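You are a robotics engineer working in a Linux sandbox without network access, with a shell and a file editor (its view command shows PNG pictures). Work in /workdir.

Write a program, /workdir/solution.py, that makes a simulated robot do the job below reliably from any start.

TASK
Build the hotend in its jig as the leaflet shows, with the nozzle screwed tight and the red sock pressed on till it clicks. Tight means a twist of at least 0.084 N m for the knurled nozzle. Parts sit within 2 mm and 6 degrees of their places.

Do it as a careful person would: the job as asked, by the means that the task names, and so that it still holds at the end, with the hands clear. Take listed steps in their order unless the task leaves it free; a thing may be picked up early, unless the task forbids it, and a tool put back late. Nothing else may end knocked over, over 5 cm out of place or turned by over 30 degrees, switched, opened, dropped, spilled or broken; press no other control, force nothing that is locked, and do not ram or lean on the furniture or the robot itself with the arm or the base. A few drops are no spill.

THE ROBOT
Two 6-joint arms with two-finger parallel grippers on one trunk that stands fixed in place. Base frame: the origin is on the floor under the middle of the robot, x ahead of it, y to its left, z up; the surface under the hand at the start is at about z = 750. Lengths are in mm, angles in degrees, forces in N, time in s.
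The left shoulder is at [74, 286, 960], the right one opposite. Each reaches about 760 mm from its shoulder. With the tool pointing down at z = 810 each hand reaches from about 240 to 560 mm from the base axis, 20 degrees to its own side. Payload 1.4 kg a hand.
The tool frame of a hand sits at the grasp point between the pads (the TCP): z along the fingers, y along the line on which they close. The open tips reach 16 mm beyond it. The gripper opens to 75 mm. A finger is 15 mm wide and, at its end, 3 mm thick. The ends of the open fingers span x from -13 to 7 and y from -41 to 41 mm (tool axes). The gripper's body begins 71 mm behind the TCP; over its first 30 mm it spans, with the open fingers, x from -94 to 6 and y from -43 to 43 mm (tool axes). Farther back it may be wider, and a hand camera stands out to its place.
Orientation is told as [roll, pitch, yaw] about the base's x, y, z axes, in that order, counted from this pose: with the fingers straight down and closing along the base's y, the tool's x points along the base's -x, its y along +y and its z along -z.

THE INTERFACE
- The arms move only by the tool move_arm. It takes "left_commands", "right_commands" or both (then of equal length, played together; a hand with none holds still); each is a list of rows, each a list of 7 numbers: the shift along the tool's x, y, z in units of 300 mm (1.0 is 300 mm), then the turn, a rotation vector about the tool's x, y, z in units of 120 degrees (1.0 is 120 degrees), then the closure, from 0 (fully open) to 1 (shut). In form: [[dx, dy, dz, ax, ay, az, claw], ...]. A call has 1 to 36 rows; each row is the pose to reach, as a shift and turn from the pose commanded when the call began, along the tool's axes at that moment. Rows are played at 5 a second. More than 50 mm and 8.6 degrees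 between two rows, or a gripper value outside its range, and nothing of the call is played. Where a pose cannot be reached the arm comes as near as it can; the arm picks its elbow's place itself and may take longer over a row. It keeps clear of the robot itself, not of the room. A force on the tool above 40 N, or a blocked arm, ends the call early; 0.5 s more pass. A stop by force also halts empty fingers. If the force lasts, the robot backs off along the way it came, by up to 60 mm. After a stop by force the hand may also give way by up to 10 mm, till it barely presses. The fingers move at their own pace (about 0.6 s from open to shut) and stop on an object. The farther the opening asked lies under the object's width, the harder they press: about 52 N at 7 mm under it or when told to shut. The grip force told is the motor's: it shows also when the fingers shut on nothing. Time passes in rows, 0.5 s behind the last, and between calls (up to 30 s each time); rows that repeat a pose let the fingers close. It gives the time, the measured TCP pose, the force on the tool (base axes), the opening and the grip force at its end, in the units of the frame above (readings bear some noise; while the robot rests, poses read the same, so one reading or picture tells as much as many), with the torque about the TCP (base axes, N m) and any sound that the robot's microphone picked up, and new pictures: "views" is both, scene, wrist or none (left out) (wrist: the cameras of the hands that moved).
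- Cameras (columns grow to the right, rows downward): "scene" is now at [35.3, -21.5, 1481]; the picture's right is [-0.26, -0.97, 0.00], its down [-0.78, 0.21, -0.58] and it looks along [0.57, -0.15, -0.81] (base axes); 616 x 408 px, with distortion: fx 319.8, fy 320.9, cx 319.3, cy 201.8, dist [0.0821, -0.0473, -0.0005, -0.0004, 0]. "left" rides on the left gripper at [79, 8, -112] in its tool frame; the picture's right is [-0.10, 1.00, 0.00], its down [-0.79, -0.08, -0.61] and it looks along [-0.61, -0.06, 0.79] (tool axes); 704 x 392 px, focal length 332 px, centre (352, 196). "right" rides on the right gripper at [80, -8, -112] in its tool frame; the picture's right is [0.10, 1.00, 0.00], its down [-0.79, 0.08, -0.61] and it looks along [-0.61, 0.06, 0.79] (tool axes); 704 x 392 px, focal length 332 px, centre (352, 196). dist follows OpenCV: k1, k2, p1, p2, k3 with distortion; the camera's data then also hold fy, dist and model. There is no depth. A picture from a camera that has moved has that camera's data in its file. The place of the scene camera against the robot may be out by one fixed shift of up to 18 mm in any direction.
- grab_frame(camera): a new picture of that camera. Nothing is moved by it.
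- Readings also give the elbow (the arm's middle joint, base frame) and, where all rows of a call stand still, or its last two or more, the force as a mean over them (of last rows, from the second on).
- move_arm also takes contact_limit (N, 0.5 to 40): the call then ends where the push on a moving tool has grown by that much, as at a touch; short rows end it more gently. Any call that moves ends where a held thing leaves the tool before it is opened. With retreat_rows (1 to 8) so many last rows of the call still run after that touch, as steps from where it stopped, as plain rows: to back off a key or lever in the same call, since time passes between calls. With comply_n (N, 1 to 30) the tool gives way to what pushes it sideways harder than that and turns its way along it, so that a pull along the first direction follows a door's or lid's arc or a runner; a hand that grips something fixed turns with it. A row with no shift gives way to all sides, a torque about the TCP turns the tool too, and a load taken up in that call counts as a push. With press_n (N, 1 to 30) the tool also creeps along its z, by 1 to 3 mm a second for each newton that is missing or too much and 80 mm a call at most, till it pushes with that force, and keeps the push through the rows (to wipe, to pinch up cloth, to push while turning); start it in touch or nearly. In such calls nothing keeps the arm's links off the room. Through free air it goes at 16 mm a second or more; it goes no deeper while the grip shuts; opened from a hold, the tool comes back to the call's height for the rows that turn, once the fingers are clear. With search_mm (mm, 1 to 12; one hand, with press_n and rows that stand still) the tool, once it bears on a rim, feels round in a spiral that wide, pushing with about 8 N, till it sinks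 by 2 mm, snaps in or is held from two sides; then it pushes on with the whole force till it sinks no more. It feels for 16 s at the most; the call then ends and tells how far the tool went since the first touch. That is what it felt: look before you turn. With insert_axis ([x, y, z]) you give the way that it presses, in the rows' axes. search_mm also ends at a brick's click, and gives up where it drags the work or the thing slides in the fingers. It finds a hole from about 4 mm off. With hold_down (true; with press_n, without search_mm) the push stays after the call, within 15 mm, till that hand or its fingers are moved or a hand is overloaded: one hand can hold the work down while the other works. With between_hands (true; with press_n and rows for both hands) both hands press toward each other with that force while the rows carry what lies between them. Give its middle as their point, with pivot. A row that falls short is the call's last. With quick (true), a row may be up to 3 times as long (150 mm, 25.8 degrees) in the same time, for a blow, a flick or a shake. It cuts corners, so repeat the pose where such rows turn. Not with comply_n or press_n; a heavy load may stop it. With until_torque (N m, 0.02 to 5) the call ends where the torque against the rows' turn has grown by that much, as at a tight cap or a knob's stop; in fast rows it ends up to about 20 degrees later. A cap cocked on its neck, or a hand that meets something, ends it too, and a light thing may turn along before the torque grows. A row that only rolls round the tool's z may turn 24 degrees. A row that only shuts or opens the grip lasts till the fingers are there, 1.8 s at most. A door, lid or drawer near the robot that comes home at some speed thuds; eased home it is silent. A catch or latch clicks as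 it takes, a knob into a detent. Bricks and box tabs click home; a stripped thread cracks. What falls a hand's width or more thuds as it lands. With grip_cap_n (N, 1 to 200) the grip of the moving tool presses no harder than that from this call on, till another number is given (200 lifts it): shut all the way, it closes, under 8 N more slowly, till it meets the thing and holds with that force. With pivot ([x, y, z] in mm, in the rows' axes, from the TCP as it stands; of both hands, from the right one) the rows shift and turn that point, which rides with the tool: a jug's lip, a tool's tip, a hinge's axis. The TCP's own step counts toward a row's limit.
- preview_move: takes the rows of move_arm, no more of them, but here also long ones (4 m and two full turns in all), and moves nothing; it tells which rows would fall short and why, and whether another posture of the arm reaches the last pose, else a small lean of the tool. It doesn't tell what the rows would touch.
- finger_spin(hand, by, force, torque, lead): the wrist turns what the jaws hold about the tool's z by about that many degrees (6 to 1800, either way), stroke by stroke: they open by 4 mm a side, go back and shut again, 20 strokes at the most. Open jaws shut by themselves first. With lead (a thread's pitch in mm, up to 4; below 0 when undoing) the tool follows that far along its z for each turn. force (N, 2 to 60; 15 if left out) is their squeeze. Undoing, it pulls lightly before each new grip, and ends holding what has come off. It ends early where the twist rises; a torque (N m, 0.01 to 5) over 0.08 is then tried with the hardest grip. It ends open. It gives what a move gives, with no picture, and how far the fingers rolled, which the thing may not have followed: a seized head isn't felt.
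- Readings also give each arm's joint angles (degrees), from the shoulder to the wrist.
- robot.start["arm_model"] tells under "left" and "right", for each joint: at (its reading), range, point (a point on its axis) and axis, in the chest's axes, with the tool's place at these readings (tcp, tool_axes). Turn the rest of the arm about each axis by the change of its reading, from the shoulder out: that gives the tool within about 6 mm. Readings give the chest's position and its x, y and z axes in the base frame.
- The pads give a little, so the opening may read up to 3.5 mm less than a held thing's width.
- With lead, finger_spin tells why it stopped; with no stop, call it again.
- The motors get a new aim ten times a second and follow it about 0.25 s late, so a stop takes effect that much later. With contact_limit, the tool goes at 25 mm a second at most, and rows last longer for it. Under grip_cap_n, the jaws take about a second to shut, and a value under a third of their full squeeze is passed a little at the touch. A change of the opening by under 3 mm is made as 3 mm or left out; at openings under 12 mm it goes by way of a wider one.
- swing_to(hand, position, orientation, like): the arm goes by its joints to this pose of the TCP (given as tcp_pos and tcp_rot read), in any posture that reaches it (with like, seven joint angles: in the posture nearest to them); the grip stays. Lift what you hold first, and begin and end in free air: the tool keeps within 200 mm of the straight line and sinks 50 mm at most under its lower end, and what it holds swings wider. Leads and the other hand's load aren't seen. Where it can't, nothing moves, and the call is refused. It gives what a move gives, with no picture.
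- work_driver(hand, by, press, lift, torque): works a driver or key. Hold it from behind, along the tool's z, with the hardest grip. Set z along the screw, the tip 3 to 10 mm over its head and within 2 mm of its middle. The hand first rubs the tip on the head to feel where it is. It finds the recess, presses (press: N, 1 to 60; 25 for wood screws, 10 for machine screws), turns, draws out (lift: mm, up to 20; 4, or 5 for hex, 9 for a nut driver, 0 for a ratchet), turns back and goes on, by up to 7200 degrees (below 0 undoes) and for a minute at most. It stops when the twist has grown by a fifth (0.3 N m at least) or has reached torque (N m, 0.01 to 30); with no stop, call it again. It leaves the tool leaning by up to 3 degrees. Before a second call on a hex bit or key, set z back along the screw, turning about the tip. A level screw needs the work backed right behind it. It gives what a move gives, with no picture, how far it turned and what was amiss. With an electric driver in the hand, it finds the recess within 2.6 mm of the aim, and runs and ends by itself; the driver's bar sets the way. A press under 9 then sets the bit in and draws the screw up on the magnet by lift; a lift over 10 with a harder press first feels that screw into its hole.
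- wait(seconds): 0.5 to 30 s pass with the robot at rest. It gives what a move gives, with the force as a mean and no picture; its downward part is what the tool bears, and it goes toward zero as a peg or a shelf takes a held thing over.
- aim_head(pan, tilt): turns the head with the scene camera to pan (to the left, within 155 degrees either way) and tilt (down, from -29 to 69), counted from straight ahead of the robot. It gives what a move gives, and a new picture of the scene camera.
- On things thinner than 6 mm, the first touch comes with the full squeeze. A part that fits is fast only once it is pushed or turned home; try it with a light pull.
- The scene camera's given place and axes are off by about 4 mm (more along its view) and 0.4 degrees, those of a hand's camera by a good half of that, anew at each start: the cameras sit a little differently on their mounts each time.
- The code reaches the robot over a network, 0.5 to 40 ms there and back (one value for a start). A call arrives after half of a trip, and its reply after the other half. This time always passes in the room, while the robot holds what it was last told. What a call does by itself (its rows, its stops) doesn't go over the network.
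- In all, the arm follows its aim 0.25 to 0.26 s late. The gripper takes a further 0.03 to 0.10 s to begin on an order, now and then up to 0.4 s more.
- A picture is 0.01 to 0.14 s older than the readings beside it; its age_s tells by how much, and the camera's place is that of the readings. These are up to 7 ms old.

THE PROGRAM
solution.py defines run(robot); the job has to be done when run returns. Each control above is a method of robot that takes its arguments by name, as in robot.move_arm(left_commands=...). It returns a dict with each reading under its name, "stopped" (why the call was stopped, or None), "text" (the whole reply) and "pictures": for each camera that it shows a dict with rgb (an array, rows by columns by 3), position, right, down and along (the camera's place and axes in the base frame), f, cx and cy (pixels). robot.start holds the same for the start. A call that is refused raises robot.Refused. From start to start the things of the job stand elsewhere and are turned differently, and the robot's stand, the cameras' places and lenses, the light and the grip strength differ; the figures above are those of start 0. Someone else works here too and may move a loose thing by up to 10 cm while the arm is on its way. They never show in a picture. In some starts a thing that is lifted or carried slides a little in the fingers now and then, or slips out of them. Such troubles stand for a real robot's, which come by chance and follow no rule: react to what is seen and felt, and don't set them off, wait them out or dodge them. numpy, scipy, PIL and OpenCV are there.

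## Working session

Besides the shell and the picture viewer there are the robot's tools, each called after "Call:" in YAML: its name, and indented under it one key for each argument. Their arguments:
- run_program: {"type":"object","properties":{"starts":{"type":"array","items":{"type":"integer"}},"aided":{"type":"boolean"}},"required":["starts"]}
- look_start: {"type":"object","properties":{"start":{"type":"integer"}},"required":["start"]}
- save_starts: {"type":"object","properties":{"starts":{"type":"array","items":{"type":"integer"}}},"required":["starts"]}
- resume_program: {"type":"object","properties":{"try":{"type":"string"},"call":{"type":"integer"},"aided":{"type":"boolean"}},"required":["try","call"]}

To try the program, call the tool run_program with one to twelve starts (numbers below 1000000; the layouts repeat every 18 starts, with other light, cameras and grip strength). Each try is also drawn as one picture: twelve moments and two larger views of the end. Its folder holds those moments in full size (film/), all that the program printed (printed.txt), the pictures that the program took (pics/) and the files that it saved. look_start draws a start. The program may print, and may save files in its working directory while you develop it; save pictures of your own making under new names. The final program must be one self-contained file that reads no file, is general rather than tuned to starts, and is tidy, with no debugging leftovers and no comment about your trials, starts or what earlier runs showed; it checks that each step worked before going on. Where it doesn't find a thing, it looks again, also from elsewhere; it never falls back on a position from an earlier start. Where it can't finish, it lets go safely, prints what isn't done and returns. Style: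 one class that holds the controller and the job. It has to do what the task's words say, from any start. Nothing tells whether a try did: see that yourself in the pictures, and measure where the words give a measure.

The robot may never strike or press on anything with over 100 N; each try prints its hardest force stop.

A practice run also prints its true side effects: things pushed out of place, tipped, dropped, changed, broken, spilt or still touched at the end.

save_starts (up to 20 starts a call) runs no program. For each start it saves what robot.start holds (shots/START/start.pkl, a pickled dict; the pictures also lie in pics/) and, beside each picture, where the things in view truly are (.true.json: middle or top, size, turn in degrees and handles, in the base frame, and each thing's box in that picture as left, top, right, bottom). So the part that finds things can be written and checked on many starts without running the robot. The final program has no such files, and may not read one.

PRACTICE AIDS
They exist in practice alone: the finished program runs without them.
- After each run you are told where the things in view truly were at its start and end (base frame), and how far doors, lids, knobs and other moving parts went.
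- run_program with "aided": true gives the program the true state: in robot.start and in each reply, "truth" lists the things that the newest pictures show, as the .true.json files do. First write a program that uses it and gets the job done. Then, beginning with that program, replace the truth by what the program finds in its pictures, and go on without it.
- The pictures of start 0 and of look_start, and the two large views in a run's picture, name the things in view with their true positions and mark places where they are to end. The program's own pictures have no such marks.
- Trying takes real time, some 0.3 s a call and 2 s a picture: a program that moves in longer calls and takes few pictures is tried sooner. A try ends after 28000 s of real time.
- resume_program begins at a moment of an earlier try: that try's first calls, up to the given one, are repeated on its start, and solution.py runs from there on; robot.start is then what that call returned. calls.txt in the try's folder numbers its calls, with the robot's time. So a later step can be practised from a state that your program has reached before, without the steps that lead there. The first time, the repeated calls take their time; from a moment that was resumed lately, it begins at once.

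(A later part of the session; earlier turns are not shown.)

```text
truly, at the end (base frame, mm): hotend jig middle [485.0, -265.0, 772.0], turned -45.0 degrees; finned cooler middle [490.0, -259.0, 790.0], turned 135.0 degrees; fan shroud middle [486.0, -264.0, 795.0], turned -45.0 degrees; small fan middle [477.0, -273.0, 799.0], turned -45.0 degrees; insulator ring middle [490.0, -259.0, 815.0], turned -92.0 degrees; knurled nozzle middle [490.0, -259.0, 824.0], turned 82.0 degrees; silicone sock middle [490.0, -259.0, 833.0], turned -170.0 degrees; rough bracket middle [520.0, 470.0, 771.0], turned -90.0 degrees; pasted board middle [525.0, 350.0, 756.0], turned -86.0 degrees; battery cell middle [520.0, 275.0, 759.0], turned 0.0 degrees; reflow hot plate start button middle [552.0, 525.0, 778.0], slid to -0.0 (shut 0.0, open 3.0); battery cell middle [510.0, 240.0, 759.0], turned 0.0 degrees; soldering iron middle [625.0, -490.0, 789.0], turned -90.0 degrees; iron rest middle [600.0, -490.0, 774.0], turned -90.0 degrees; soldering iron cord middle [606.0, -428.0, 756.0]; red lead middle [383.0, -770.0, 752.0]
truly, parts that move: reflow hot plate start button slides from 0 (shut) to 3 (open) mm: -0 at the start, -0 to -0 on the way, -0 at the end; cell charger test button slides from 0 (shut) to 3 (open) mm: -0 at the start, -0 to -0 on the way, -0 at the end; test fan turns from 0 (shut) to 360 (open) degrees: 0 at the start, 0 to 0 on the way, 0 at the end; bench power supply output button slides from 0 (shut) to 3 (open) mm: -0 at the start, -0 to -0 on the way, -0 at the end; bench power supply volts dial turns from 0 (shut) to 180 (open) degrees: 0 at the start, 0 to 0 on the way, 0 at the end; insert press knob slides from 0 (shut) to 75 (open) mm: -0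 at the start, -0 to -0 on the way, -0 at the end; bench power supply power switch turns from -7 (shut) to 7 (open) degrees: -7 at the start, -7 to -7 on the way, -7 at the end; fume extractor power switch turns from -7 (shut) to 7 (open) degrees: -7 at the start, -7 to -7 on the way, -7 at the end
calls 544 real 3942 cpu 395 setbacks 0 left []

start 62: the program ran to its end; ended at 1078 s after 557 calls; force stops 0; side effects: none; picture: runs/033_start62/film.png
truly, at the start (base frame, mm): hotend jig middle [535.0, -284.0, 772.0], turned -148.0 degrees; finned cooler middle [473.0, -87.0, 774.0], turned 168.0 degrees; fan shroud middle [529.0, -57.0, 767.0], turned -90.0 degrees; small fan middle [529.0, 0.0, 769.0], turned -90.0 degrees; insulator ring middle [513.0, 50.0, 759.0], turned -90.0 degrees; heater core middle [505.0, 186.0, 760.0], turned 174.0 degrees; knurled nozzle middle [503.0, 95.0, 761.0], turned -8.0 degrees; silicone sock middle [545.0, 141.0, 765.0], turned -90.0 degrees; rough bracket middle [520.0, 470.0, 771.0], turned -90.0 degrees; pasted board middle [525.0, 350.0, 756.0], turned -86.0 degrees; reflow hot plate start button middle [552.0, 525.0, 778.0], slid to -0.0 (shut 0.0, open 3.0); battery cell middle [520.0, 275.0, 759.0], turned 0.0 degrees; leaflet middle [676.0, -265.0, 919.0], turned -90.0 degrees; battery cell middle [510.0, 240.0, 759.0], turned 0.0 degrees; hotend tray middle [529.0, 5.0, 763.0], turned -90.0 degrees; soldering iron cord middle [606.0, -428.0, 756.0]
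truly, at the end (base frame, mm): hotend jig middle [535.0, -284.0, 772.0], turned -148.0 degrees; finned cooler middle [539.0, -291.0, 790.0], turned 32.0 degrees; fan shroud middle [535.0, -285.0, 795.0], turned -148.0 degrees; small fan middle [529.0, -274.0, 799.0], turned -148.0 degrees; insulator ring middle [539.0, -291.0, 815.0], turned -130.0 degrees; silicone sock middle [539.0, -291.0, 833.0], turned -138.0 degrees; rough bracket middle [520.0, 470.0, 771.0], turned -90.0 degrees; pasted board middle [525.0, 350.0, 756.0], turned -86.0 degrees; battery cell middle [520.0, 275.0, 759.0], turned 0.0 degrees; reflow hot plate start button middle [552.0, 525.0, 778.0], slid to -0.0 (shut 0.0, open 3.0); battery cell middle [510.0, 240.0, 759.0], turned 0.0 degrees; soldering iron middle [625.0, -490.0, 789.0], turned -90.0 degrees; iron rest middle [600.0, -490.0, 774.0], turned -90.0 degrees; soldering iron cord middle [606.0, -428.0, 756.0]; cell charger test button middle [630.0, 390.0, 775.0], slid to -0.0 (shut 0.0, open 3.0); red lead middle [383.0, -770.0, 752.0]
truly, parts that move: reflow hot plate start button slides from 0 (shut) to 3 (open) mm: -0 at the start, -0 to -0 on the way, -0 at the end; test fan turns from 0 (shut) to 360 (open) degrees: 0 at the start, 0 to 0 on the way, 0 at the end; bench power supply volts dial turns from 0 (shut) to 180 (open) degrees: 0 at the start, 0 to 0 on the way, 0 at the end; insert press knob slides from 0 (shut) to 75 (open) mm: -0 at the start, -0 to -0 on the way, -0 at the end; bench power supply output button slides from 0 (shut) to 3 (open) mm: -0 at the start, -0 to -0 on the way, -0 at the end; bench power supply power switch turns from -7 (shut) to 7 (open) degrees: -7 at the start, -7 to -7 on the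 way, -7 at the end; cell charger test button slides from 0 (shut) to 3 (open) mm: -0 at the start, -0 to -0 on the way, -0 at the end; fume extractor power switch turns from -7 (shut) to 7 (open) degrees: -7 at the start, -7 to -7 on the way, -7 at the end
calls 557 real 3643 cpu 350 setbacks 0 left []

start 63: the program ran to its end; ended at 1629 s after 809 calls; force stops 0; side effects: he nozzle is still touched; picture: runs/033_start63/film.png
truly, at the start (base frame, mm): hotend jig middle [493.0, -93.0, 772.0], turned 180.0 degrees; finned cooler middle [514.0, 40.0, 778.0], turned 161.0 degrees; fan shroud middle [479.0, 93.0, 767.0], turned -90.0 degrees; small fan middle [479.0, 150.0, 769.0], turned -90.0 degrees; insulator ring middle [463.0, 200.0, 759.0], turned -90.0 degrees; heater core middle [422.0, 314.0, 760.0], turned -151.0 degrees; knurled nozzle middle [421.0, 207.0, 756.0], turned -98.0 degrees; silicone sock middle [496.0, 269.0, 765.0], turned -124.0 degrees; battery cell middle [470.0, 425.0, 759.0], turned 0.0 degrees; battery cell middle [460.0, 390.0, 759.0], turned 0.0 degrees; pasted board middle [475.0, 500.0, 756.0], turned -86.0 degrees; rough bracket middle [470.0, 620.0, 771.0], turned -90.0 degrees; leaflet middle [626.0, -115.0, 919.0], turned -90.0 degrees; cell charger test button middle [580.0, 540.0, 775.0], slid to -0.0 (shut 0.0, open 3.0); test fan middle [569.0, 340.0, 792.0], turned to 0.0 degrees (shut 0.0, open 360.0); hotend tray middle [479.0, 155.0, 763.0], turned -90.0 degrees
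truly, at the end (base frame, mm): hotend jig middle [493.0, -93.0, 772.0], turned 180.0 degrees; finned cooler middle [495.0, -102.0, 834.0], turned 165.0 degrees; fan shroud middle [497.0, -96.0, 839.0], turned 165.0 degrees; small fan middle [500.0, -83.0, 844.0], turned 165.0 degrees; insulator ring middle [457.0, -171.0, 755.0], turned -103.0 degrees; heater core middle [493.0, -103.0, 866.0], turned 75.0 degrees; knurled nozzle middle [492.0, -103.0, 873.0], turned 125.0 degrees; silicone sock middle [497.0, 269.0, 765.0], turned -124.0 degrees; leaflet middle [626.0, -115.0, 919.0], turned -90.0 degrees; fume extractor power switch middle [679.0, -130.0, 778.0], turned to -7.0 degrees (shut -7.0, open 7.0); soldering iron cord middle [556.0, -278.0, 756.0]; soldering iron middle [575.0, -340.0, 789.0], turned -90.0 degrees; iron rest middle [550.0, -340.0, 774.0], turned -90.0 degrees; battery cell middle [460.0, 390.0, 759.0], turned 0.0 degrees; battery cell middle [470.0, 425.0, 759.0], turned 0.0 degrees; hotend tray middle [479.0, 155.0, 763.0], turned -90.0 degrees
truly, parts that move: cell charger test button slides from 0 (shut) to 3 (open) mm: -0 at the start, -0 to -0 on the way, -0 at the end; test fan turns from 0 (shut) to 360 (open) degrees: 0 at the start, 0 to 0 on the way, 0 at the end; insert press knob slides from 0 (shut) to 75 (open) mm: -0 at the start, -0 to -0 on the way, -0 at the end; bench power supply output button slides from 0 (shut) to 3 (open) mm: -0 at the start, -0 to -0 on the way, -0 at the end; bench power supply volts dial turns from 0 (shut) to 180 (open) degrees: 0 at the start, 0 to 0 on the way, 0 at the end; bench power supply power switch turns from -7 (shut) to 7 (open) degrees: -7 at the start, -7 to -7 on the way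, -7 at the end; heat insert press power switch turns from -7 (shut) to 7 (open) degrees: -7 at the start, -7 to -7 on the way, -7 at the end; fume extractor power switch turns from -7 (shut) to 7 (open) degrees: -7 at the start, -7 to -7 on the way, -7 at the end
calls 809 real 8146 cpu 901 setbacks 8 left ['nozzle', 'screw', 'sock', 'press']

start 64: the program ran to its end; ended at 820 s after 250 calls; force stops 0; side effects: none; picture: runs/033_start64/film.png
truly, at the start (base frame, mm): hotend jig middle [503.0, -211.0, 772.0], turned -128.0 degrees; finned cooler middle [470.0, -24.0, 774.0], turned 93.0 degrees; fan shroud middle [529.0, -7.0, 767.0], turned -90.0 degrees; small fan middle [529.0, 50.0, 769.0], turned -90.0 degrees; insulator ring middle [513.0, 100.0, 759.0], turned -90.0 degrees; heater core middle [547.0, 135.0, 762.0], turned -90.0 degrees; knurled nozzle middle [491.0, 148.0, 759.0], turned -96.0 degrees; silicone sock middle [538.0, 185.0, 765.0], turned -81.0 degrees; hotend tray middle [529.0, 55.0, 763.0], turned -90.0 degrees; battery cell middle [510.0, 290.0, 759.0], turned 0.0 degrees; battery cell middle [520.0, 325.0, 759.0], turned 0.0 degrees; test fan middle [619.0, 240.0, 792.0], turned to 0.0 degrees (shut 0.0, open 360.0); leaflet middle [676.0, -215.0, 919.0], turned -90.0 degrees; insert press knob middle [716.0, 30.0, 980.0], slid to -0.0 (shut 0.0, open 75.0); pasted board middle [525.0, 400.0, 756.0], turned -86.0 degrees
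truly, at the end (base frame, mm): hotend jig middle [503.0, -211.0, 772.0], turned -128.0 degrees; finned cooler middle [373.0, -187.0, 764.0], turned -10.0 degrees; fan shroud middle [529.0, -7.0, 767.0], turned -90.0 degrees; small fan middle [529.0, 50.0, 769.0], turned -90.0 degrees; insulator ring middle [513.0, 100.0, 759.0], turned -90.0 degrees; heater core middle [547.0, 135.0, 762.0], turned -90.0 degrees; knurled nozzle middle [491.0, 148.0, 760.0], turned -105.0 degrees; silicone sock middle [538.0, 185.0, 765.0], turned -81.0 degrees; test fan middle [619.0, 240.0, 792.0], turned to 0.0 degrees (shut 0.0, open 360.0); bench power supply output button middle [705.0, 198.0, 835.0], slid to -0.0 (shut 0.0, open 3.0); bench power supply volts dial middle [699.0, 272.0, 825.0], turned to 0.0 degrees (shut 0.0, open 180.0); battery cell middle [510.0, 290.0, 759.0], turned 0.0 degrees; bench power supply power switch middle [703.0, 290.0, 778.0], turned to -7.0 degrees (shut -7.0, open 7.0); battery cell middle [520.0, 325.0, 759.0], turned 0.0 degrees; hotend tray middle [529.0, 55.0, 763.0], turned -90.0 degrees; pasted board middle [525.0, 400.0, 756.0], turned -86.0 degrees
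truly, parts that move: test fan turns from 0 (shut) to 360 (open) degrees: 0 at the start, 0 to 0 on the way, 0 at the end; insert press knob slides from 0 (shut) to 75 (open) mm: -0 at the start, -0 to -0 on the way, -0 at the end; reflow hot plate start button slides from 0 (shut) to 3 (open) mm: -0 at the start, -0 to -0 on the way, -0 at the end; cell charger test button slides from 0 (shut) to 3 (open) mm: -0 at the start, -0 to -0 on the way, -0 at the end; bench power supply output button slides from 0 (shut) to 3 (open) mm: -0 at the start, -0 to -0 on the way, -0 at the end; bench power supply volts dial turns from 0 (shut) to 180 (open) degrees: 0 at the start, 0 to 0 on the way, 0 at the end; bench power supply power switch turns from -7 (shut) to 7 (open) degrees: -7 at the start, -7 to -7 on the way, -7 at the end; fume extractor power switch turns from -7 (shut) to 7 (open) degrees: -7 at the start, -7 to -7 on the way, -7 at the end
calls 250 real 2727 cpu 591 setbacks 8 left ['cooler', 'shroud', 'fan', 'ring', 'core', 'nozzle', 'screw', 'sock', 'press']

start 65: the program ran to its end; ended at 1078 s after 548 calls; force stops 0; side effects: none; picture: runs/033_start65/film.png
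truly, at the start (base frame, mm): hotend jig middle [478.0, -140.0, 772.0], turned -90.0 degrees; finned cooler middle [498.0, -42.0, 778.0], turned 149.0 degrees; fan shroud middle [479.0, 43.0, 767.0], turned -90.0 degrees; small fan middle [479.0, 100.0, 769.0], turned -90.0 degrees; insulator ring middle [463.0, 150.0, 759.0], turned -90.0 degrees; heater core middle [459.0, 237.0, 762.0], turned 88.0 degrees; knurled nozzle middle [430.0, 202.0, 762.0], turned -3.0 degrees; silicone sock middle [495.0, 241.0, 765.0], turned -90.0 degrees; rough bracket middle [470.0, 570.0, 771.0], turned -90.0 degrees; pasted board middle [475.0, 450.0, 756.0], turned -86.0 degrees; battery cell middle [470.0, 375.0, 759.0], turned 0.0 degrees; leaflet middle [626.0, -165.0, 919.0], turned -90.0 degrees; battery cell middle [460.0, 340.0, 759.0], turned 0.0 degrees; reflow hot plate start button middle [502.0, 625.0, 778.0], slid to -0.0 (shut 0.0, open 3.0); hotend tray middle [479.0, 105.0, 763.0], turned -90.0 degrees; cell charger test button middle [580.0, 490.0, 775.0], slid to -0.0 (shut 0.0, open 3.0)
truly, at the end (base frame, mm): hotend jig middle [478.0, -140.0, 772.0], turned -91.0 degrees; finned cooler middle [486.0, -140.0, 790.0], turned 90.0 degrees; fan shroud middle [479.0, -140.0, 795.0], turned -90.0 degrees; small fan middle [467.0, -140.0, 799.0], turned -90.0 degrees; insulator ring middle [486.0, -140.0, 815.0], turned 117.0 degrees; heater core middle [486.0, -140.0, 824.0], turned 74.0 degrees; knurled nozzle middle [486.0, -140.0, 824.0], turned -171.0 degrees; silicone sock middle [486.0, -140.0, 833.0], turned -85.0 degrees; battery cell middle [460.0, 340.0, 759.0], turned 0.0 degrees; battery cell middle [470.0, 375.0, 759.0], turned 0.0 degrees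; pasted board middle [475.0, 450.0, 756.0], turned -86.0 degrees; red lead middle [333.0, -670.0, 752.0]; soldering iron middle [575.0, -390.0, 789.0], turned -90.0 degrees; rough bracket middle [470.0, 570.0, 771.0], turned -90.0 degrees; red plug middle [424.0, -653.0, 755.0], turned 1.0 degrees; iron rest middle [550.0, -390.0, 774.0], turned -90.0 degrees
truly, parts that move: reflow hot plate start button slides from 0 (shut) to 3 (open) mm: -0 at the start, -0 to -0 on the way, -0 at the end; cell charger test button slides from 0 (shut) to 3 (open) mm: -0 at the start, -0 to -0 on the way, -0 at the end; insert press knob slides from 0 (shut) to 75 (open) mm: -0 at the start, -0 to -0 on the way, -0 at the end; test fan turns from 0 (shut) to 360 (open) degrees: 0 at the start, 0 to 0 on the way, 0 at the end; bench power supply output button slides from 0 (shut) to 3 (open) mm: -0 at the start, -0 to -0 on the way, -0 at the end; bench power supply volts dial turns from 0 (shut) to 180 (open) degrees: 0 at the start, 0 to 0 on the way, 0 at the end; bench power supply power switch turns from -7 (shut) to 7 (open) degrees: -7 at the start, -7 to -7 on the way, -7 at the end; fume extractor power switch turns from -7 (shut) to 7 (open) degrees: -7 at the start, -7 to -7 on the way, -7 at the end
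calls 548 real 3712 cpu 364 setbacks 0 left []

start 68: the program ran to its end; ended at 1118 s after 533 calls; force stops 1, the hardest at 40 N; side effects: none; picture: runs/033_start68/film.png
truly, at the start (base frame, mm): hotend jig middle [415.0, -122.0, 772.0], turned -136.0 degrees; finned cooler middle [456.0, 37.0, 778.0], turned 155.0 degrees; fan shroud middle [429.0, 93.0, 767.0], turned -90.0 degrees; small fan middle [429.0, 150.0, 769.0], turned -90.0 degrees; insulator ring middle [413.0, 200.0, 759.0], turned -90.0 degrees; heater core middle [447.0, 235.0, 762.0], turned -90.0 degrees; knurled nozzle middle [485.0, 204.0, 760.0], turned -1.0 degrees; silicone sock middle [445.0, 291.0, 765.0], turned -90.0 degrees; battery cell middle [420.0, 425.0, 759.0], turned 0.0 degrees; battery cell middle [410.0, 390.0, 759.0], turned 0.0 degrees; pasted board middle [425.0, 500.0, 756.0], turned -86.0 degrees; rough bracket middle [420.0, 620.0, 771.0], turned -90.0 degrees; leaflet middle [576.0, -115.0, 919.0], turned -90.0 degrees; reflow hot plate start button middle [452.0, 675.0, 778.0], slid to -0.0 (shut 0.0, open 3.0); hotend tray middle [429.0, 155.0, 763.0], turned -90.0 degrees; cell charger test button middle [530.0, 540.0, 775.0], slid to -0.0 (shut 0.0, open 3.0)
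truly, at the end (base frame, mm): hotend jig middle [415.0, -122.0, 772.0], turned -135.0 degrees; finned cooler middle [421.0, -128.0, 790.0], turned 45.0 degrees; fan shroud middle [416.0, -123.0, 795.0], turned -134.0 degrees; small fan middle [407.0, -115.0, 799.0], turned -134.0 degrees; insulator ring middle [421.0, -128.0, 815.0], turned -157.0 degrees; knurled nozzle middle [421.0, -128.0, 824.0], turned 97.0 degrees; silicone sock middle [421.0, -128.0, 833.0], turned -103.0 degrees; battery cell middle [410.0, 390.0, 759.0], turned 0.0 degrees; battery cell middle [420.0, 425.0, 759.0], turned 0.0 degrees; pasted board middle [425.0, 500.0, 756.0], turned -86.0 degrees; red lead middle [283.0, -620.0, 752.0]; red plug middle [374.0, -603.0, 755.0], turned 1.0 degrees; soldering iron middle [525.0, -340.0, 789.0], turned -90.0 degrees; red plug middle [374.0, -637.0, 755.0], turned 15.0 degrees; test fan middle [519.0, 340.0, 792.0], turned to 0.0 degrees (shut 0.0, open 360.0); iron rest middle [500.0, -340.0, 774.0], turned -90.0 degrees
truly, parts that move: reflow hot plate start button slides from 0 (shut) to 3 (open) mm: -0 at the start, -0 to -0 on the way, -0 at the end; cell charger test button slides from 0 (shut) to 3 (open) mm: -0 at the start, -0 to -0 on the way, -0 at the end; test fan turns from 0 (shut) to 360 (open) degrees: 0 at the start, 0 to 0 on the way, 0 at the end; insert press knob slides from 0 (shut) to 75 (open) mm: -0 at the start, -0 to -0 on the way, -0 at the end; bench power supply output button slides from 0 (shut) to 3 (open) mm: -0 at the start, -0 to -0 on the way, -0 at the end; bench power supply volts dial turns from 0 (shut) to 180 (open) degrees: 0 at the start, 0 to 0 on the way, 0 at the end; bench power supply power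 switch turns from -7 (shut) to 7 (open) degrees: -7 at the start, -7 to -7 on the way, -7 at the end; heat insert press power switch turns from -7 (shut) to 7 (open) degrees: -7 at the start, -7 to -7 on the way, -7 at the end
calls 533 real 3894 cpu 400 setbacks 1 left []

start 69: the program ran to its end; ended at 985 s after 504 calls; force stops 0; side effects: none; picture: runs/033_start69/film.png
truly, at the start (base frame, mm): hotend jig middle [501.0, -272.0, 772.0], turned -126.0 degrees; finned cooler middle [540.0, -147.0, 778.0], turned -18.0 degrees; fan shroud middle [515.0, -60.0, 767.0], turned -95.0 degrees; small fan middle [520.0, -4.0, 769.0], turned -95.0 degrees; insulator ring middle [508.0, 48.0, 759.0], turned -95.0 degrees; heater core middle [584.0, 79.0, 760.0], turned -51.0 degrees; knurled nozzle middle [442.0, 70.0, 756.0], turned 20.0 degrees; silicone sock middle [548.0, 135.0, 765.0], turned -95.0 degrees; rough bracket middle [520.0, 470.0, 771.0], turned -90.0 degrees; pasted board middle [525.0, 350.0, 756.0], turned -86.0 degrees; reflow hot plate start button middle [552.0, 525.0, 778.0], slid to -0.0 (shut 0.0, open 3.0); battery cell middle [520.0, 275.0, 759.0], turned 0.0 degrees; battery cell middle [510.0, 240.0, 759.0], turned 0.0 degrees; leaflet middle [676.0, -265.0, 919.0], turned -90.0 degrees; cell charger test button middle [630.0, 390.0, 775.0], slid to -0.0 (shut 0.0, open 3.0); hotend tray middle [520.0, 1.0, 763.0], turned -95.0 degrees
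truly, at the end (base frame, mm): hotend jig middle [501.0, -272.0, 772.0], turned -126.0 degrees; finned cooler middle [507.0, -277.0, 790.0], turned 54.0 degrees; fan shroud middle [502.0, -273.0, 795.0], turned -126.0 degrees; small fan middle [491.0, -266.0, 799.0], turned -126.0 degrees; insulator ring middle [508.0, -277.0, 815.0], turned -131.0 degrees; knurled nozzle middle [507.0, -277.0, 824.0], turned 135.0 degrees; silicone sock middle [507.0, -277.0, 833.0], turned -109.0 degrees; rough bracket middle [520.0, 470.0, 771.0], turned -90.0 degrees; pasted board middle [525.0, 350.0, 756.0], turned -86.0 degrees; reflow hot plate start button middle [552.0, 525.0, 778.0], slid to -0.0 (shut 0.0, open 3.0); battery cell middle [520.0, 275.0, 759.0], turned 0.0 degrees; battery cell middle [510.0, 240.0, 759.0], turned 0.0 degrees; soldering iron middle [625.0, -490.0, 789.0], turned -90.0 degrees; iron rest middle [600.0, -490.0, 774.0], turned -90.0 degrees; soldering iron cord middle [606.0, -428.0, 756.0]; cell charger test button middle [630.0, 390.0, 775.0], slid to -0.0 (shut 0.0, open 3.0)
truly, parts that move: reflow hot plate start button slides from 0 (shut) to 3 (open) mm: -0 at the start, -0 to -0 on the way, -0 at the end; cell charger test button slides from 0 (shut) to 3 (open) mm: -0 at the start, -0 to -0 on the way, -0 at the end; test fan turns from 0 (shut) to 360 (open) degrees: 0 at the start, 0 to 0 on the way, 0 at the end; bench power supply output button slides from 0 (shut) to 3 (open) mm: -0 at the start, -0 to -0 on the way, -0 at the end; bench power supply volts dial turns from 0 (shut) to 180 (open) degrees: 0 at the start, 0 to 0 on the way, 0 at the end; insert press knob slides from 0 (shut) to 75 (open) mm: -0 at the start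, -0 to -0 on the way, -0 at the end; bench power supply power switch turns from -7 (shut) to 7 (open) degrees: -7 at the start, -7 to -7 on the way, -7 at the end; fume extractor power switch turns from -7 (shut) to 7 (open) degrees: -7 at the start, -7 to -7 on the way, -7 at the end
calls 504 real 3187 cpu 311 setbacks 0 left []

start 70: the program ran to its end; ended at 1040 s after 535 calls; force stops 0; side effects: none; picture: runs/033_start70/film.png
truly, at the start (base frame, mm): hotend jig middle [430.0, -345.0, 772.0], turned -22.0 degrees; finned cooler middle [501.0, -195.0, 778.0], turned 20.0 degrees; fan shroud middle [467.0, -112.0, 767.0], turned -90.0 degrees; small fan middle [466.0, -55.0, 769.0], turned -90.0 degrees; insulator ring middle [450.0, -5.0, 759.0], turned -90.0 degrees; heater core middle [535.0, 62.0, 758.0], turned -179.0 degrees; knurled nozzle middle [464.0, 41.0, 759.0], turned -162.0 degrees; silicone sock middle [482.0, 86.0, 765.0], turned -90.0 degrees; rough bracket middle [470.0, 420.0, 771.0], turned -90.0 degrees; reflow hot plate start button middle [502.0, 475.0, 778.0], slid to -0.0 (shut 0.0, open 3.0); pasted board middle [475.0, 300.0, 756.0], turned -86.0 degrees; battery cell middle [470.0, 225.0, 759.0], turned 0.0 degrees; battery cell middle [460.0, 190.0, 759.0], turned 0.0 degrees; cell charger test button middle [580.0, 340.0, 775.0], slid to -0.0 (shut 0.0, open 3.0); leaflet middle [626.0, -315.0, 919.0], turned -90.0 degrees; hotend tray middle [466.0, -50.0, 763.0], turned -90.0 degrees
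truly, at the end (base frame, mm): hotend jig middle [430.0, -345.0, 772.0], turned -22.0 degrees; finned cooler middle [433.0, -338.0, 790.0], turned -22.0 degrees; fan shroud middle [430.0, -344.0, 795.0], turned -22.0 degrees; small fan middle [425.0, -356.0, 799.0], turned -22.0 degrees; insulator ring middle [433.0, -338.0, 815.0], turned 38.0 degrees; knurled nozzle middle [433.0, -338.0, 824.0], turned -152.0 degrees; silicone sock middle [433.0, -338.0, 833.0], turned -107.0 degrees; rough bracket middle [470.0, 420.0, 771.0], turned -90.0 degrees; reflow hot plate start button middle [502.0, 475.0, 778.0], slid to -0.0 (shut 0.0, open 3.0); pasted board middle [475.0, 300.0, 756.0], turned -86.0 degrees; battery cell middle [470.0, 225.0, 759.0], turned 0.0 degrees; soldering iron middle [575.0, -540.0, 789.0], turned -90.0 degrees; soldering iron cord middle [556.0, -478.0, 756.0]; battery cell middle [460.0, 190.0, 759.0], turned 0.0 degrees; iron rest middle [550.0, -540.0, 774.0], turned -90.0 degrees; leaflet middle [626.0, -315.0, 919.0], turned -90.0 degrees
truly, parts that move: reflow hot plate start button slides from 0 (shut) to 3 (open) mm: -0 at the start, -0 to -0 on the way, -0 at the end; cell charger test button slides from 0 (shut) to 3 (open) mm: -0 at the start, -0 to -0 on the way, -0 at the end; test fan turns from 0 (shut) to 360 (open) degrees: 0 at the start, 0 to 0 on the way, 0 at the end; bench power supply output button slides from 0 (shut) to 3 (open) mm: -0 at the start, -0 to -0 on the way, -0 at the end; bench power supply volts dial turns from 0 (shut) to 180 (open) degrees: 0 at the start, 0 to 0 on the way, 0 at the end; insert press knob slides from 0 (shut) to 75 (open) mm: -0 at the start, -0 to -0 on the way, -0 at the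 end; bench power supply power switch turns from -7 (shut) to 7 (open) degrees: -7 at the start, -7 to -7 on the way, -7 at the end; heat insert press power switch turns from -7 (shut) to 7 (open) degrees: -7 at the start, -7 to -7 on the way, -7 at the end
calls 535 real 3470 cpu 335 setbacks 0 left []

start 71: the program ran to its end; ended at 885 s after 474 calls; force stops 0; side effects: none; picture: runs/033_start71/film.png
truly, at the start (base frame, mm): hotend jig middle [501.0, -92.0, 772.0], turned -177.0 degrees; finned cooler middle [579.0, -53.0, 767.0], turned 71.0 degrees; fan shroud middle [529.0, 93.0, 767.0], turned -90.0 degrees; small fan middle [529.0, 150.0, 769.0], turned -90.0 degrees; insulator ring middle [513.0, 200.0, 759.0], turned -90.0 degrees; heater core middle [561.0, 224.0, 762.0], turned 176.0 degrees; knurled nozzle middle [511.0, 263.0, 776.0], turned -90.0 degrees; silicone sock middle [545.0, 291.0, 765.0], turned -90.0 degrees; battery cell middle [520.0, 425.0, 759.0], turned 0.0 degrees; battery cell middle [510.0, 390.0, 759.0], turned 0.0 degrees; pasted board middle [525.0, 500.0, 756.0], turned -86.0 degrees; rough bracket middle [520.0, 620.0, 771.0], turned -90.0 degrees; hotend tray middle [529.0, 155.0, 763.0], turned -90.0 degrees; leaflet middle [676.0, -115.0, 919.0], turned -90.0 degrees; cell charger test button middle [630.0, 540.0, 775.0], slid to -0.0 (shut 0.0, open 3.0)
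truly, at the end (base frame, mm): hotend jig middle [501.0, -92.0, 772.0], turned -177.0 degrees; finned cooler middle [501.0, -100.0, 790.0], turned -177.0 degrees; fan shroud middle [501.0, -93.0, 795.0], turned -177.0 degrees; small fan middle [500.0, -80.0, 799.0], turned -177.0 degrees; insulator ring middle [501.0, -99.0, 815.0], turned -122.0 degrees; heater core middle [501.0, -99.0, 824.0], turned 166.0 degrees; knurled nozzle middle [516.0, -146.0, 756.0], turned -79.0 degrees; silicone sock middle [543.0, 292.0, 765.0], turned -90.0 degrees; leaflet middle [676.0, -115.0, 919.0], turned -90.0 degrees; hotend tray middle [528.0, 156.0, 763.0], turned -90.0 degrees; soldering iron cord middle [606.0, -278.0, 756.0]; fume extractor power switch middle [730.0, -130.0, 778.0], turned to -7.0 degrees (shut -7.0, open 7.0); soldering iron middle [625.0, -340.0, 789.0], turned -90.0 degrees; insert press knob middle [716.0, 130.0, 980.0], slid to -0.0 (shut 0.0, open 75.0); iron rest middle [600.0, -340.0, 774.0], turned -90.0 degrees; battery cell middle [510.0, 390.0, 759.0], turned 0.0 degrees
truly, parts that move: cell charger test button slides from 0 (shut) to 3 (open) mm: -0 at the start, -0 to -0 on the way, -0 at the end; test fan turns from 0 (shut) to 360 (open) degrees: 0 at the start, 0 to 0 on the way, 0 at the end; insert press knob slides from 0 (shut) to 75 (open) mm: -0 at the start, -0 to -0 on the way, -0 at the end; bench power supply output button slides from 0 (shut) to 3 (open) mm: -0 at the start, -0 to -0 on the way, -0 at the end; bench power supply volts dial turns from 0 (shut) to 180 (open) degrees: 0 at the start, 0 to 0 on the way, 0 at the end; bench power supply power switch turns from -7 (shut) to 7 (open) degrees: -7 at the start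, -7 to -7 on the way, -7 at the end; fume extractor power switch turns from -7 (shut) to 7 (open) degrees: -7 at the start, -7 to -7 on the way, -7 at the end; heat insert press power switch turns from -7 (shut) to 7 (open) degrees: -7 at the start, -7 to -7 on the way, -7 at the end
calls 474 real 2943 cpu 444 setbacks 8 left ['nozzle', 'screw', 'sock', 'press']
```

```bash
cd /workdir && wc -l src/*.py && cat lg.py && python3 lg.py 33 63 | cut -c1-220 | head -150
```

```text
  115 src/a_geo.py
   65 src/b_shapes.py
   84 src/c_arm.py
  167 src/d_sight.py
  169 src/e_belief.py
   98 src/e_search.py
  131 src/f_plan.py
  759 src/g_job.py
 1588 total
"brief log: python lg.py run start [from to]"
import sys,re
f=f'/workdir/runs/{int(sys.argv[1]):03d}_start{sys.argv[2]}/log.txt'; L=open(f).read().split('\n')
if len(sys.argv)>3:
    a,b=int(sys.argv[3]),int(sys.argv[4]); n=0
    for l in L:
        m=re.match(r'\s*#(\d+)',l); n=int(m.group(1)) if m else n
        if a<=n<=b: print(re.sub(r' +',' ',l).replace('[ ','[')[:200])
else:
    out=''; n=0
    for l in L:
        m=re.match(r'\s*#(\d+)',l); n=int(m.group(1)) if m else n
        if 'ERR' in l: out+=' %d:'%n+','.join(l.split('[')[1].strip(' ]').split()[:3])
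        elif not m and l.strip() and 'CHECKP' not in l: out+='\n#%d '%n+re.sub(r' +',' ',l)[:200]
        elif m and l.startswith('#') and re.search(r'g=\d+\s+(\{.*?\})?\s*[a-zA-Z]',l): out+='\n'+l.split()[0]+' '+re.sub(r'.*g=\d+\s+(\{.*?\})?\s*','',l)[:150]+'\n'
    print(out)

#0 STEP cooler #0
#30 STEP cooler #30
#38 PLAN cooler left [6.2 0.7 2.1 0. ] w22+12 [-18. -35. -0.] [ 0. -35. 0.] 0s
#53 STEP cooler held #53
#53 PLAN cooler left [7.4 0. 3.9 0. ] w22+12 [-18. -34. -1.] [ 0. -35. 1.] 0s 66:0.8,0.8,10.9 67:-0.2,0.2,10.4 72:-0.9,1.6,4.3 74:-1.6,0.6,-0.9
#78 STEP shroud check cooler #78
#84 SEATED cooler jig est [0. 0. 0.] true [ -0. 8. 790.] 766.0 tilt 0 yaw 0.0
#84 STEP shroud #84
#93 PLAN shroud left [7.3 0.8 3.5 0. ] w37+12 [ 1. -40. -0.] [-89. -40. -0.] 0s
#107 STEP shroud held #107
#107 PLAN shroud left [6.5 0. 3.5 0. ] w37+12 [ 1. -41. 0.] [-90. -40. 0.] 0s 120:-0.8,0.6,28.3 121:-0.7,0.8,24.8 122:-0.7,1.2,21. 123:-1.2,1.3,12.1 124:-1.1,0.8,5.4 125:-0.9,0.9,-0.3
#129 STEP fan check shroud #129
#135 SEATED shroud cooler est [0. 0. 0.] true [ -0. 1. 795.] 781.0 tilt 0 yaw 0.0
#135 STEP fan #135
#143 PLAN fan left [5.6 0.6 2. 0. ] w30+12 [ 0. -36. -0.] [-89. -35. 0.] 0s
#158 STEP fan held #158
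#158 PLAN fan left [4.9 0. 1.9 0. ] w30+12 [ 0. -36. -0.] [-90. -37. 0.] 0s 169:-0.9,0.7,19.1 170:-0.9,1.1,18.9 171:-0.6,1.2,11.9 172:0.4,-0.,7.5
#176 STEP ring check fan #176
#182 SEATED fan shroud est [0. 0. 0.] true [ 0. -12. 799.] 784.0 tilt 1 yaw 1.0
#182 STEP ring #182
#190 PLAN ring left [8.5 0.4 0.3 4.8] w18+12 [-91. -0. 1.] [-120. 0. 0.] STAGE [320. 40. 750.] 6s
#203 STEP ring held #203
#203 PLAN ring left [8.2 0. 0.4 4.8] w18+12 [-91. -1. 2.] [-120. 5. 0.] STAGE [320. 40. 750.] 5s
#212 STEP ring #212
#220 PLAN ring right [4.8 0.3 1. 0. ] w18+12 [100. -19. -1.] [ 51. -20. -0.] 1s
#236 STEP ring held #236
#236 PLAN ring right [4.8 0. 1.3 0. ] w18+12 [ 49. -20. -0.] [ 61. -19. -1.] 1s 245:1.1,0.,3.3 246:0.9,0.1,3.2 249:0.1,1.6,-0.5
#253 STEP core check ring #253
#258 SEATED ring cooler est [0. 0. 0.] true [ -0. 8. 815.] 810.0 tilt 0 yaw 24.0
#258 STEP core #258
#266 PLAN core left [8.8 1.3 4. 0. ] w20+12 [-12. 10. 3.] [-159. 35. -0.] 1s
#281 STEP core held #281
#281 PLAN core left [7.3 0. 3.8 0. ] w20+12 [-11. 10. 3.] [-159. 35. -0.] 1s 293:0.2,1.2,0.1 294:2.1,0.2,-1.7
#298 STEP nozzle check core #298
#308 SEATED core None est [0. 0. 0.] true [141. 30. 760.] 746.0 tilt 90 yaw 46.0
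#308 PRINT Setback: the core does not sit in its place
#310 STEP core #310
#316 PRINT Setback: the core is not where it seemed to be
#318 STEP core #318
#329 STEP core #329
#338 PLAN core right [7.5 1.2 2.9 0. ] w20+12 [-44. -45. 0.] [141. 45. -0.] 1s
#351 STEP core held #351
#351 PLAN core right [6.3 0. 2.8 0. ] w20+12 [-44. -43. 4.] [141. 48. -0.] 1s 363:-0.1,0.9,-0.1 364:-0.7,0.6,-3.9
#368 STEP nozzle check core #368
#373 SEATED core None est [-0.1 -0.1 -2.7] true [ 1. 6. 822.] 814.0 tilt 0 yaw -87.0
#373 PRINT Setback: the core does not sit in its place
#375 STEP core #375
#381 PLAN core right [5.3 0.8 1. 0. ] w20+12 [131. 4. -1.] [131. 0. -0.] 1s
#394 STEP core held #394
#394 PLAN core right [4.4 0. 0.9 0. ] w20+12 [132. 3. -1.] [131. 3. 0.] 1s 404:-1.3,0.7,1.4 405:-0.,0.6,-2.9
#409 STEP nozzle check core #409
#417 SEATED core ring est [0. 0. 0.] true [ -0. 9. 822.] 814.0 tilt 0 yaw -89.0
#417 STEP nozzle #417
#425 PLAN nozzle left [15.4 2.1 0.4 5.7] w5.2+6 [83. 2. 3.] [40. 3. 0.] STAGE [293.4 17.7 752.6] 15s
#440 STEP nozzle held #440
#440 PLAN nozzle left [13.3 0. 0.4 5.7] w5.2+6 [82. 3. 3.] [38. 2. 0.] STAGE [293.4 17.7 752.6] 16s
#449 STEP nozzle #449
#457 PLAN nozzle left [5.8 1.3 1.5 0. ] w12.6+12 [35. 26. -5.] [-49. -55. 0.] 1s
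#473 STEP nozzle held #473
#473 PLAN nozzle left [4.5 0. 1.5 0. ] w12.6+12 [40. 26. 4.] [-50. -54. 2.] 1s 484:-0.9,0.3,27.8 485:-1.2,1.7,22.6 486:-1.9,0.7,16.5 487:-1.6,1.8,10.2 489:-1.4,1.,7.5
#493 STEP screw check nozzle #493
#498 SEATED nozzle None est [ 0.5 -0.4 8.2] true [ -0. 8. 830.] 808.0 tilt 0 yaw -44.0
#498 PRINT Setback: the nozzle does not sit in its place
#500 STEP nozzle #500
#506 PLAN nozzle right [4. 0.5 0.5 0. ] w12.6+12 [ 38. -28. 2.] [ 21. -25. -1.] 1s
#520 STEP nozzle held #520
#520 PLAN nozzle right [4. 0. 1. 0.] w12.6+12 [ 38. -26. 1.] [ 0. -18. 1.] 0s 530:-1.,-2.,26.9 531:-0.8,-1.3,26.4 532:1.9,-0.9,26. 537:-1.7,-0.1,26.4 538:0.8,1.6,26.7 544:-2.8,-1.5,26.5 545:1.6,0.1,26.6 550:0.1,-0.,26.6 
#564 PRINT Setback: the jig is not where it was
#566 STEP nozzle held #566
#641 STEP nozzle held #641
#641 PLAN nozzle right [3.7 0. 0.7 0. ] w12.6+12 [ 30. -24. -0.] [ 31. -36. 1.] 1s
#647 PRINT Setback: the jig is not where it was
#649 STEP nozzle held #649
#727 STEP nozzle held #727
#727 PLAN nozzle right [3.6 0. 0.6 0. ] w12.6+12 [ 30. -19. -0.] [ 31. -33. -1.] 1s
#730 PRINT Setback: the jig is not where it was
#731 STEP nozzle held #731
#806 STEP nozzle held #806
#806 PLAN nozzle right [3.6 0. 0.6 0. ] w12.6+12 [ 30. -24. -0.] [ 31. -33. -1.] 1s
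#809 PRINT Setback: the jig is not where it was
```

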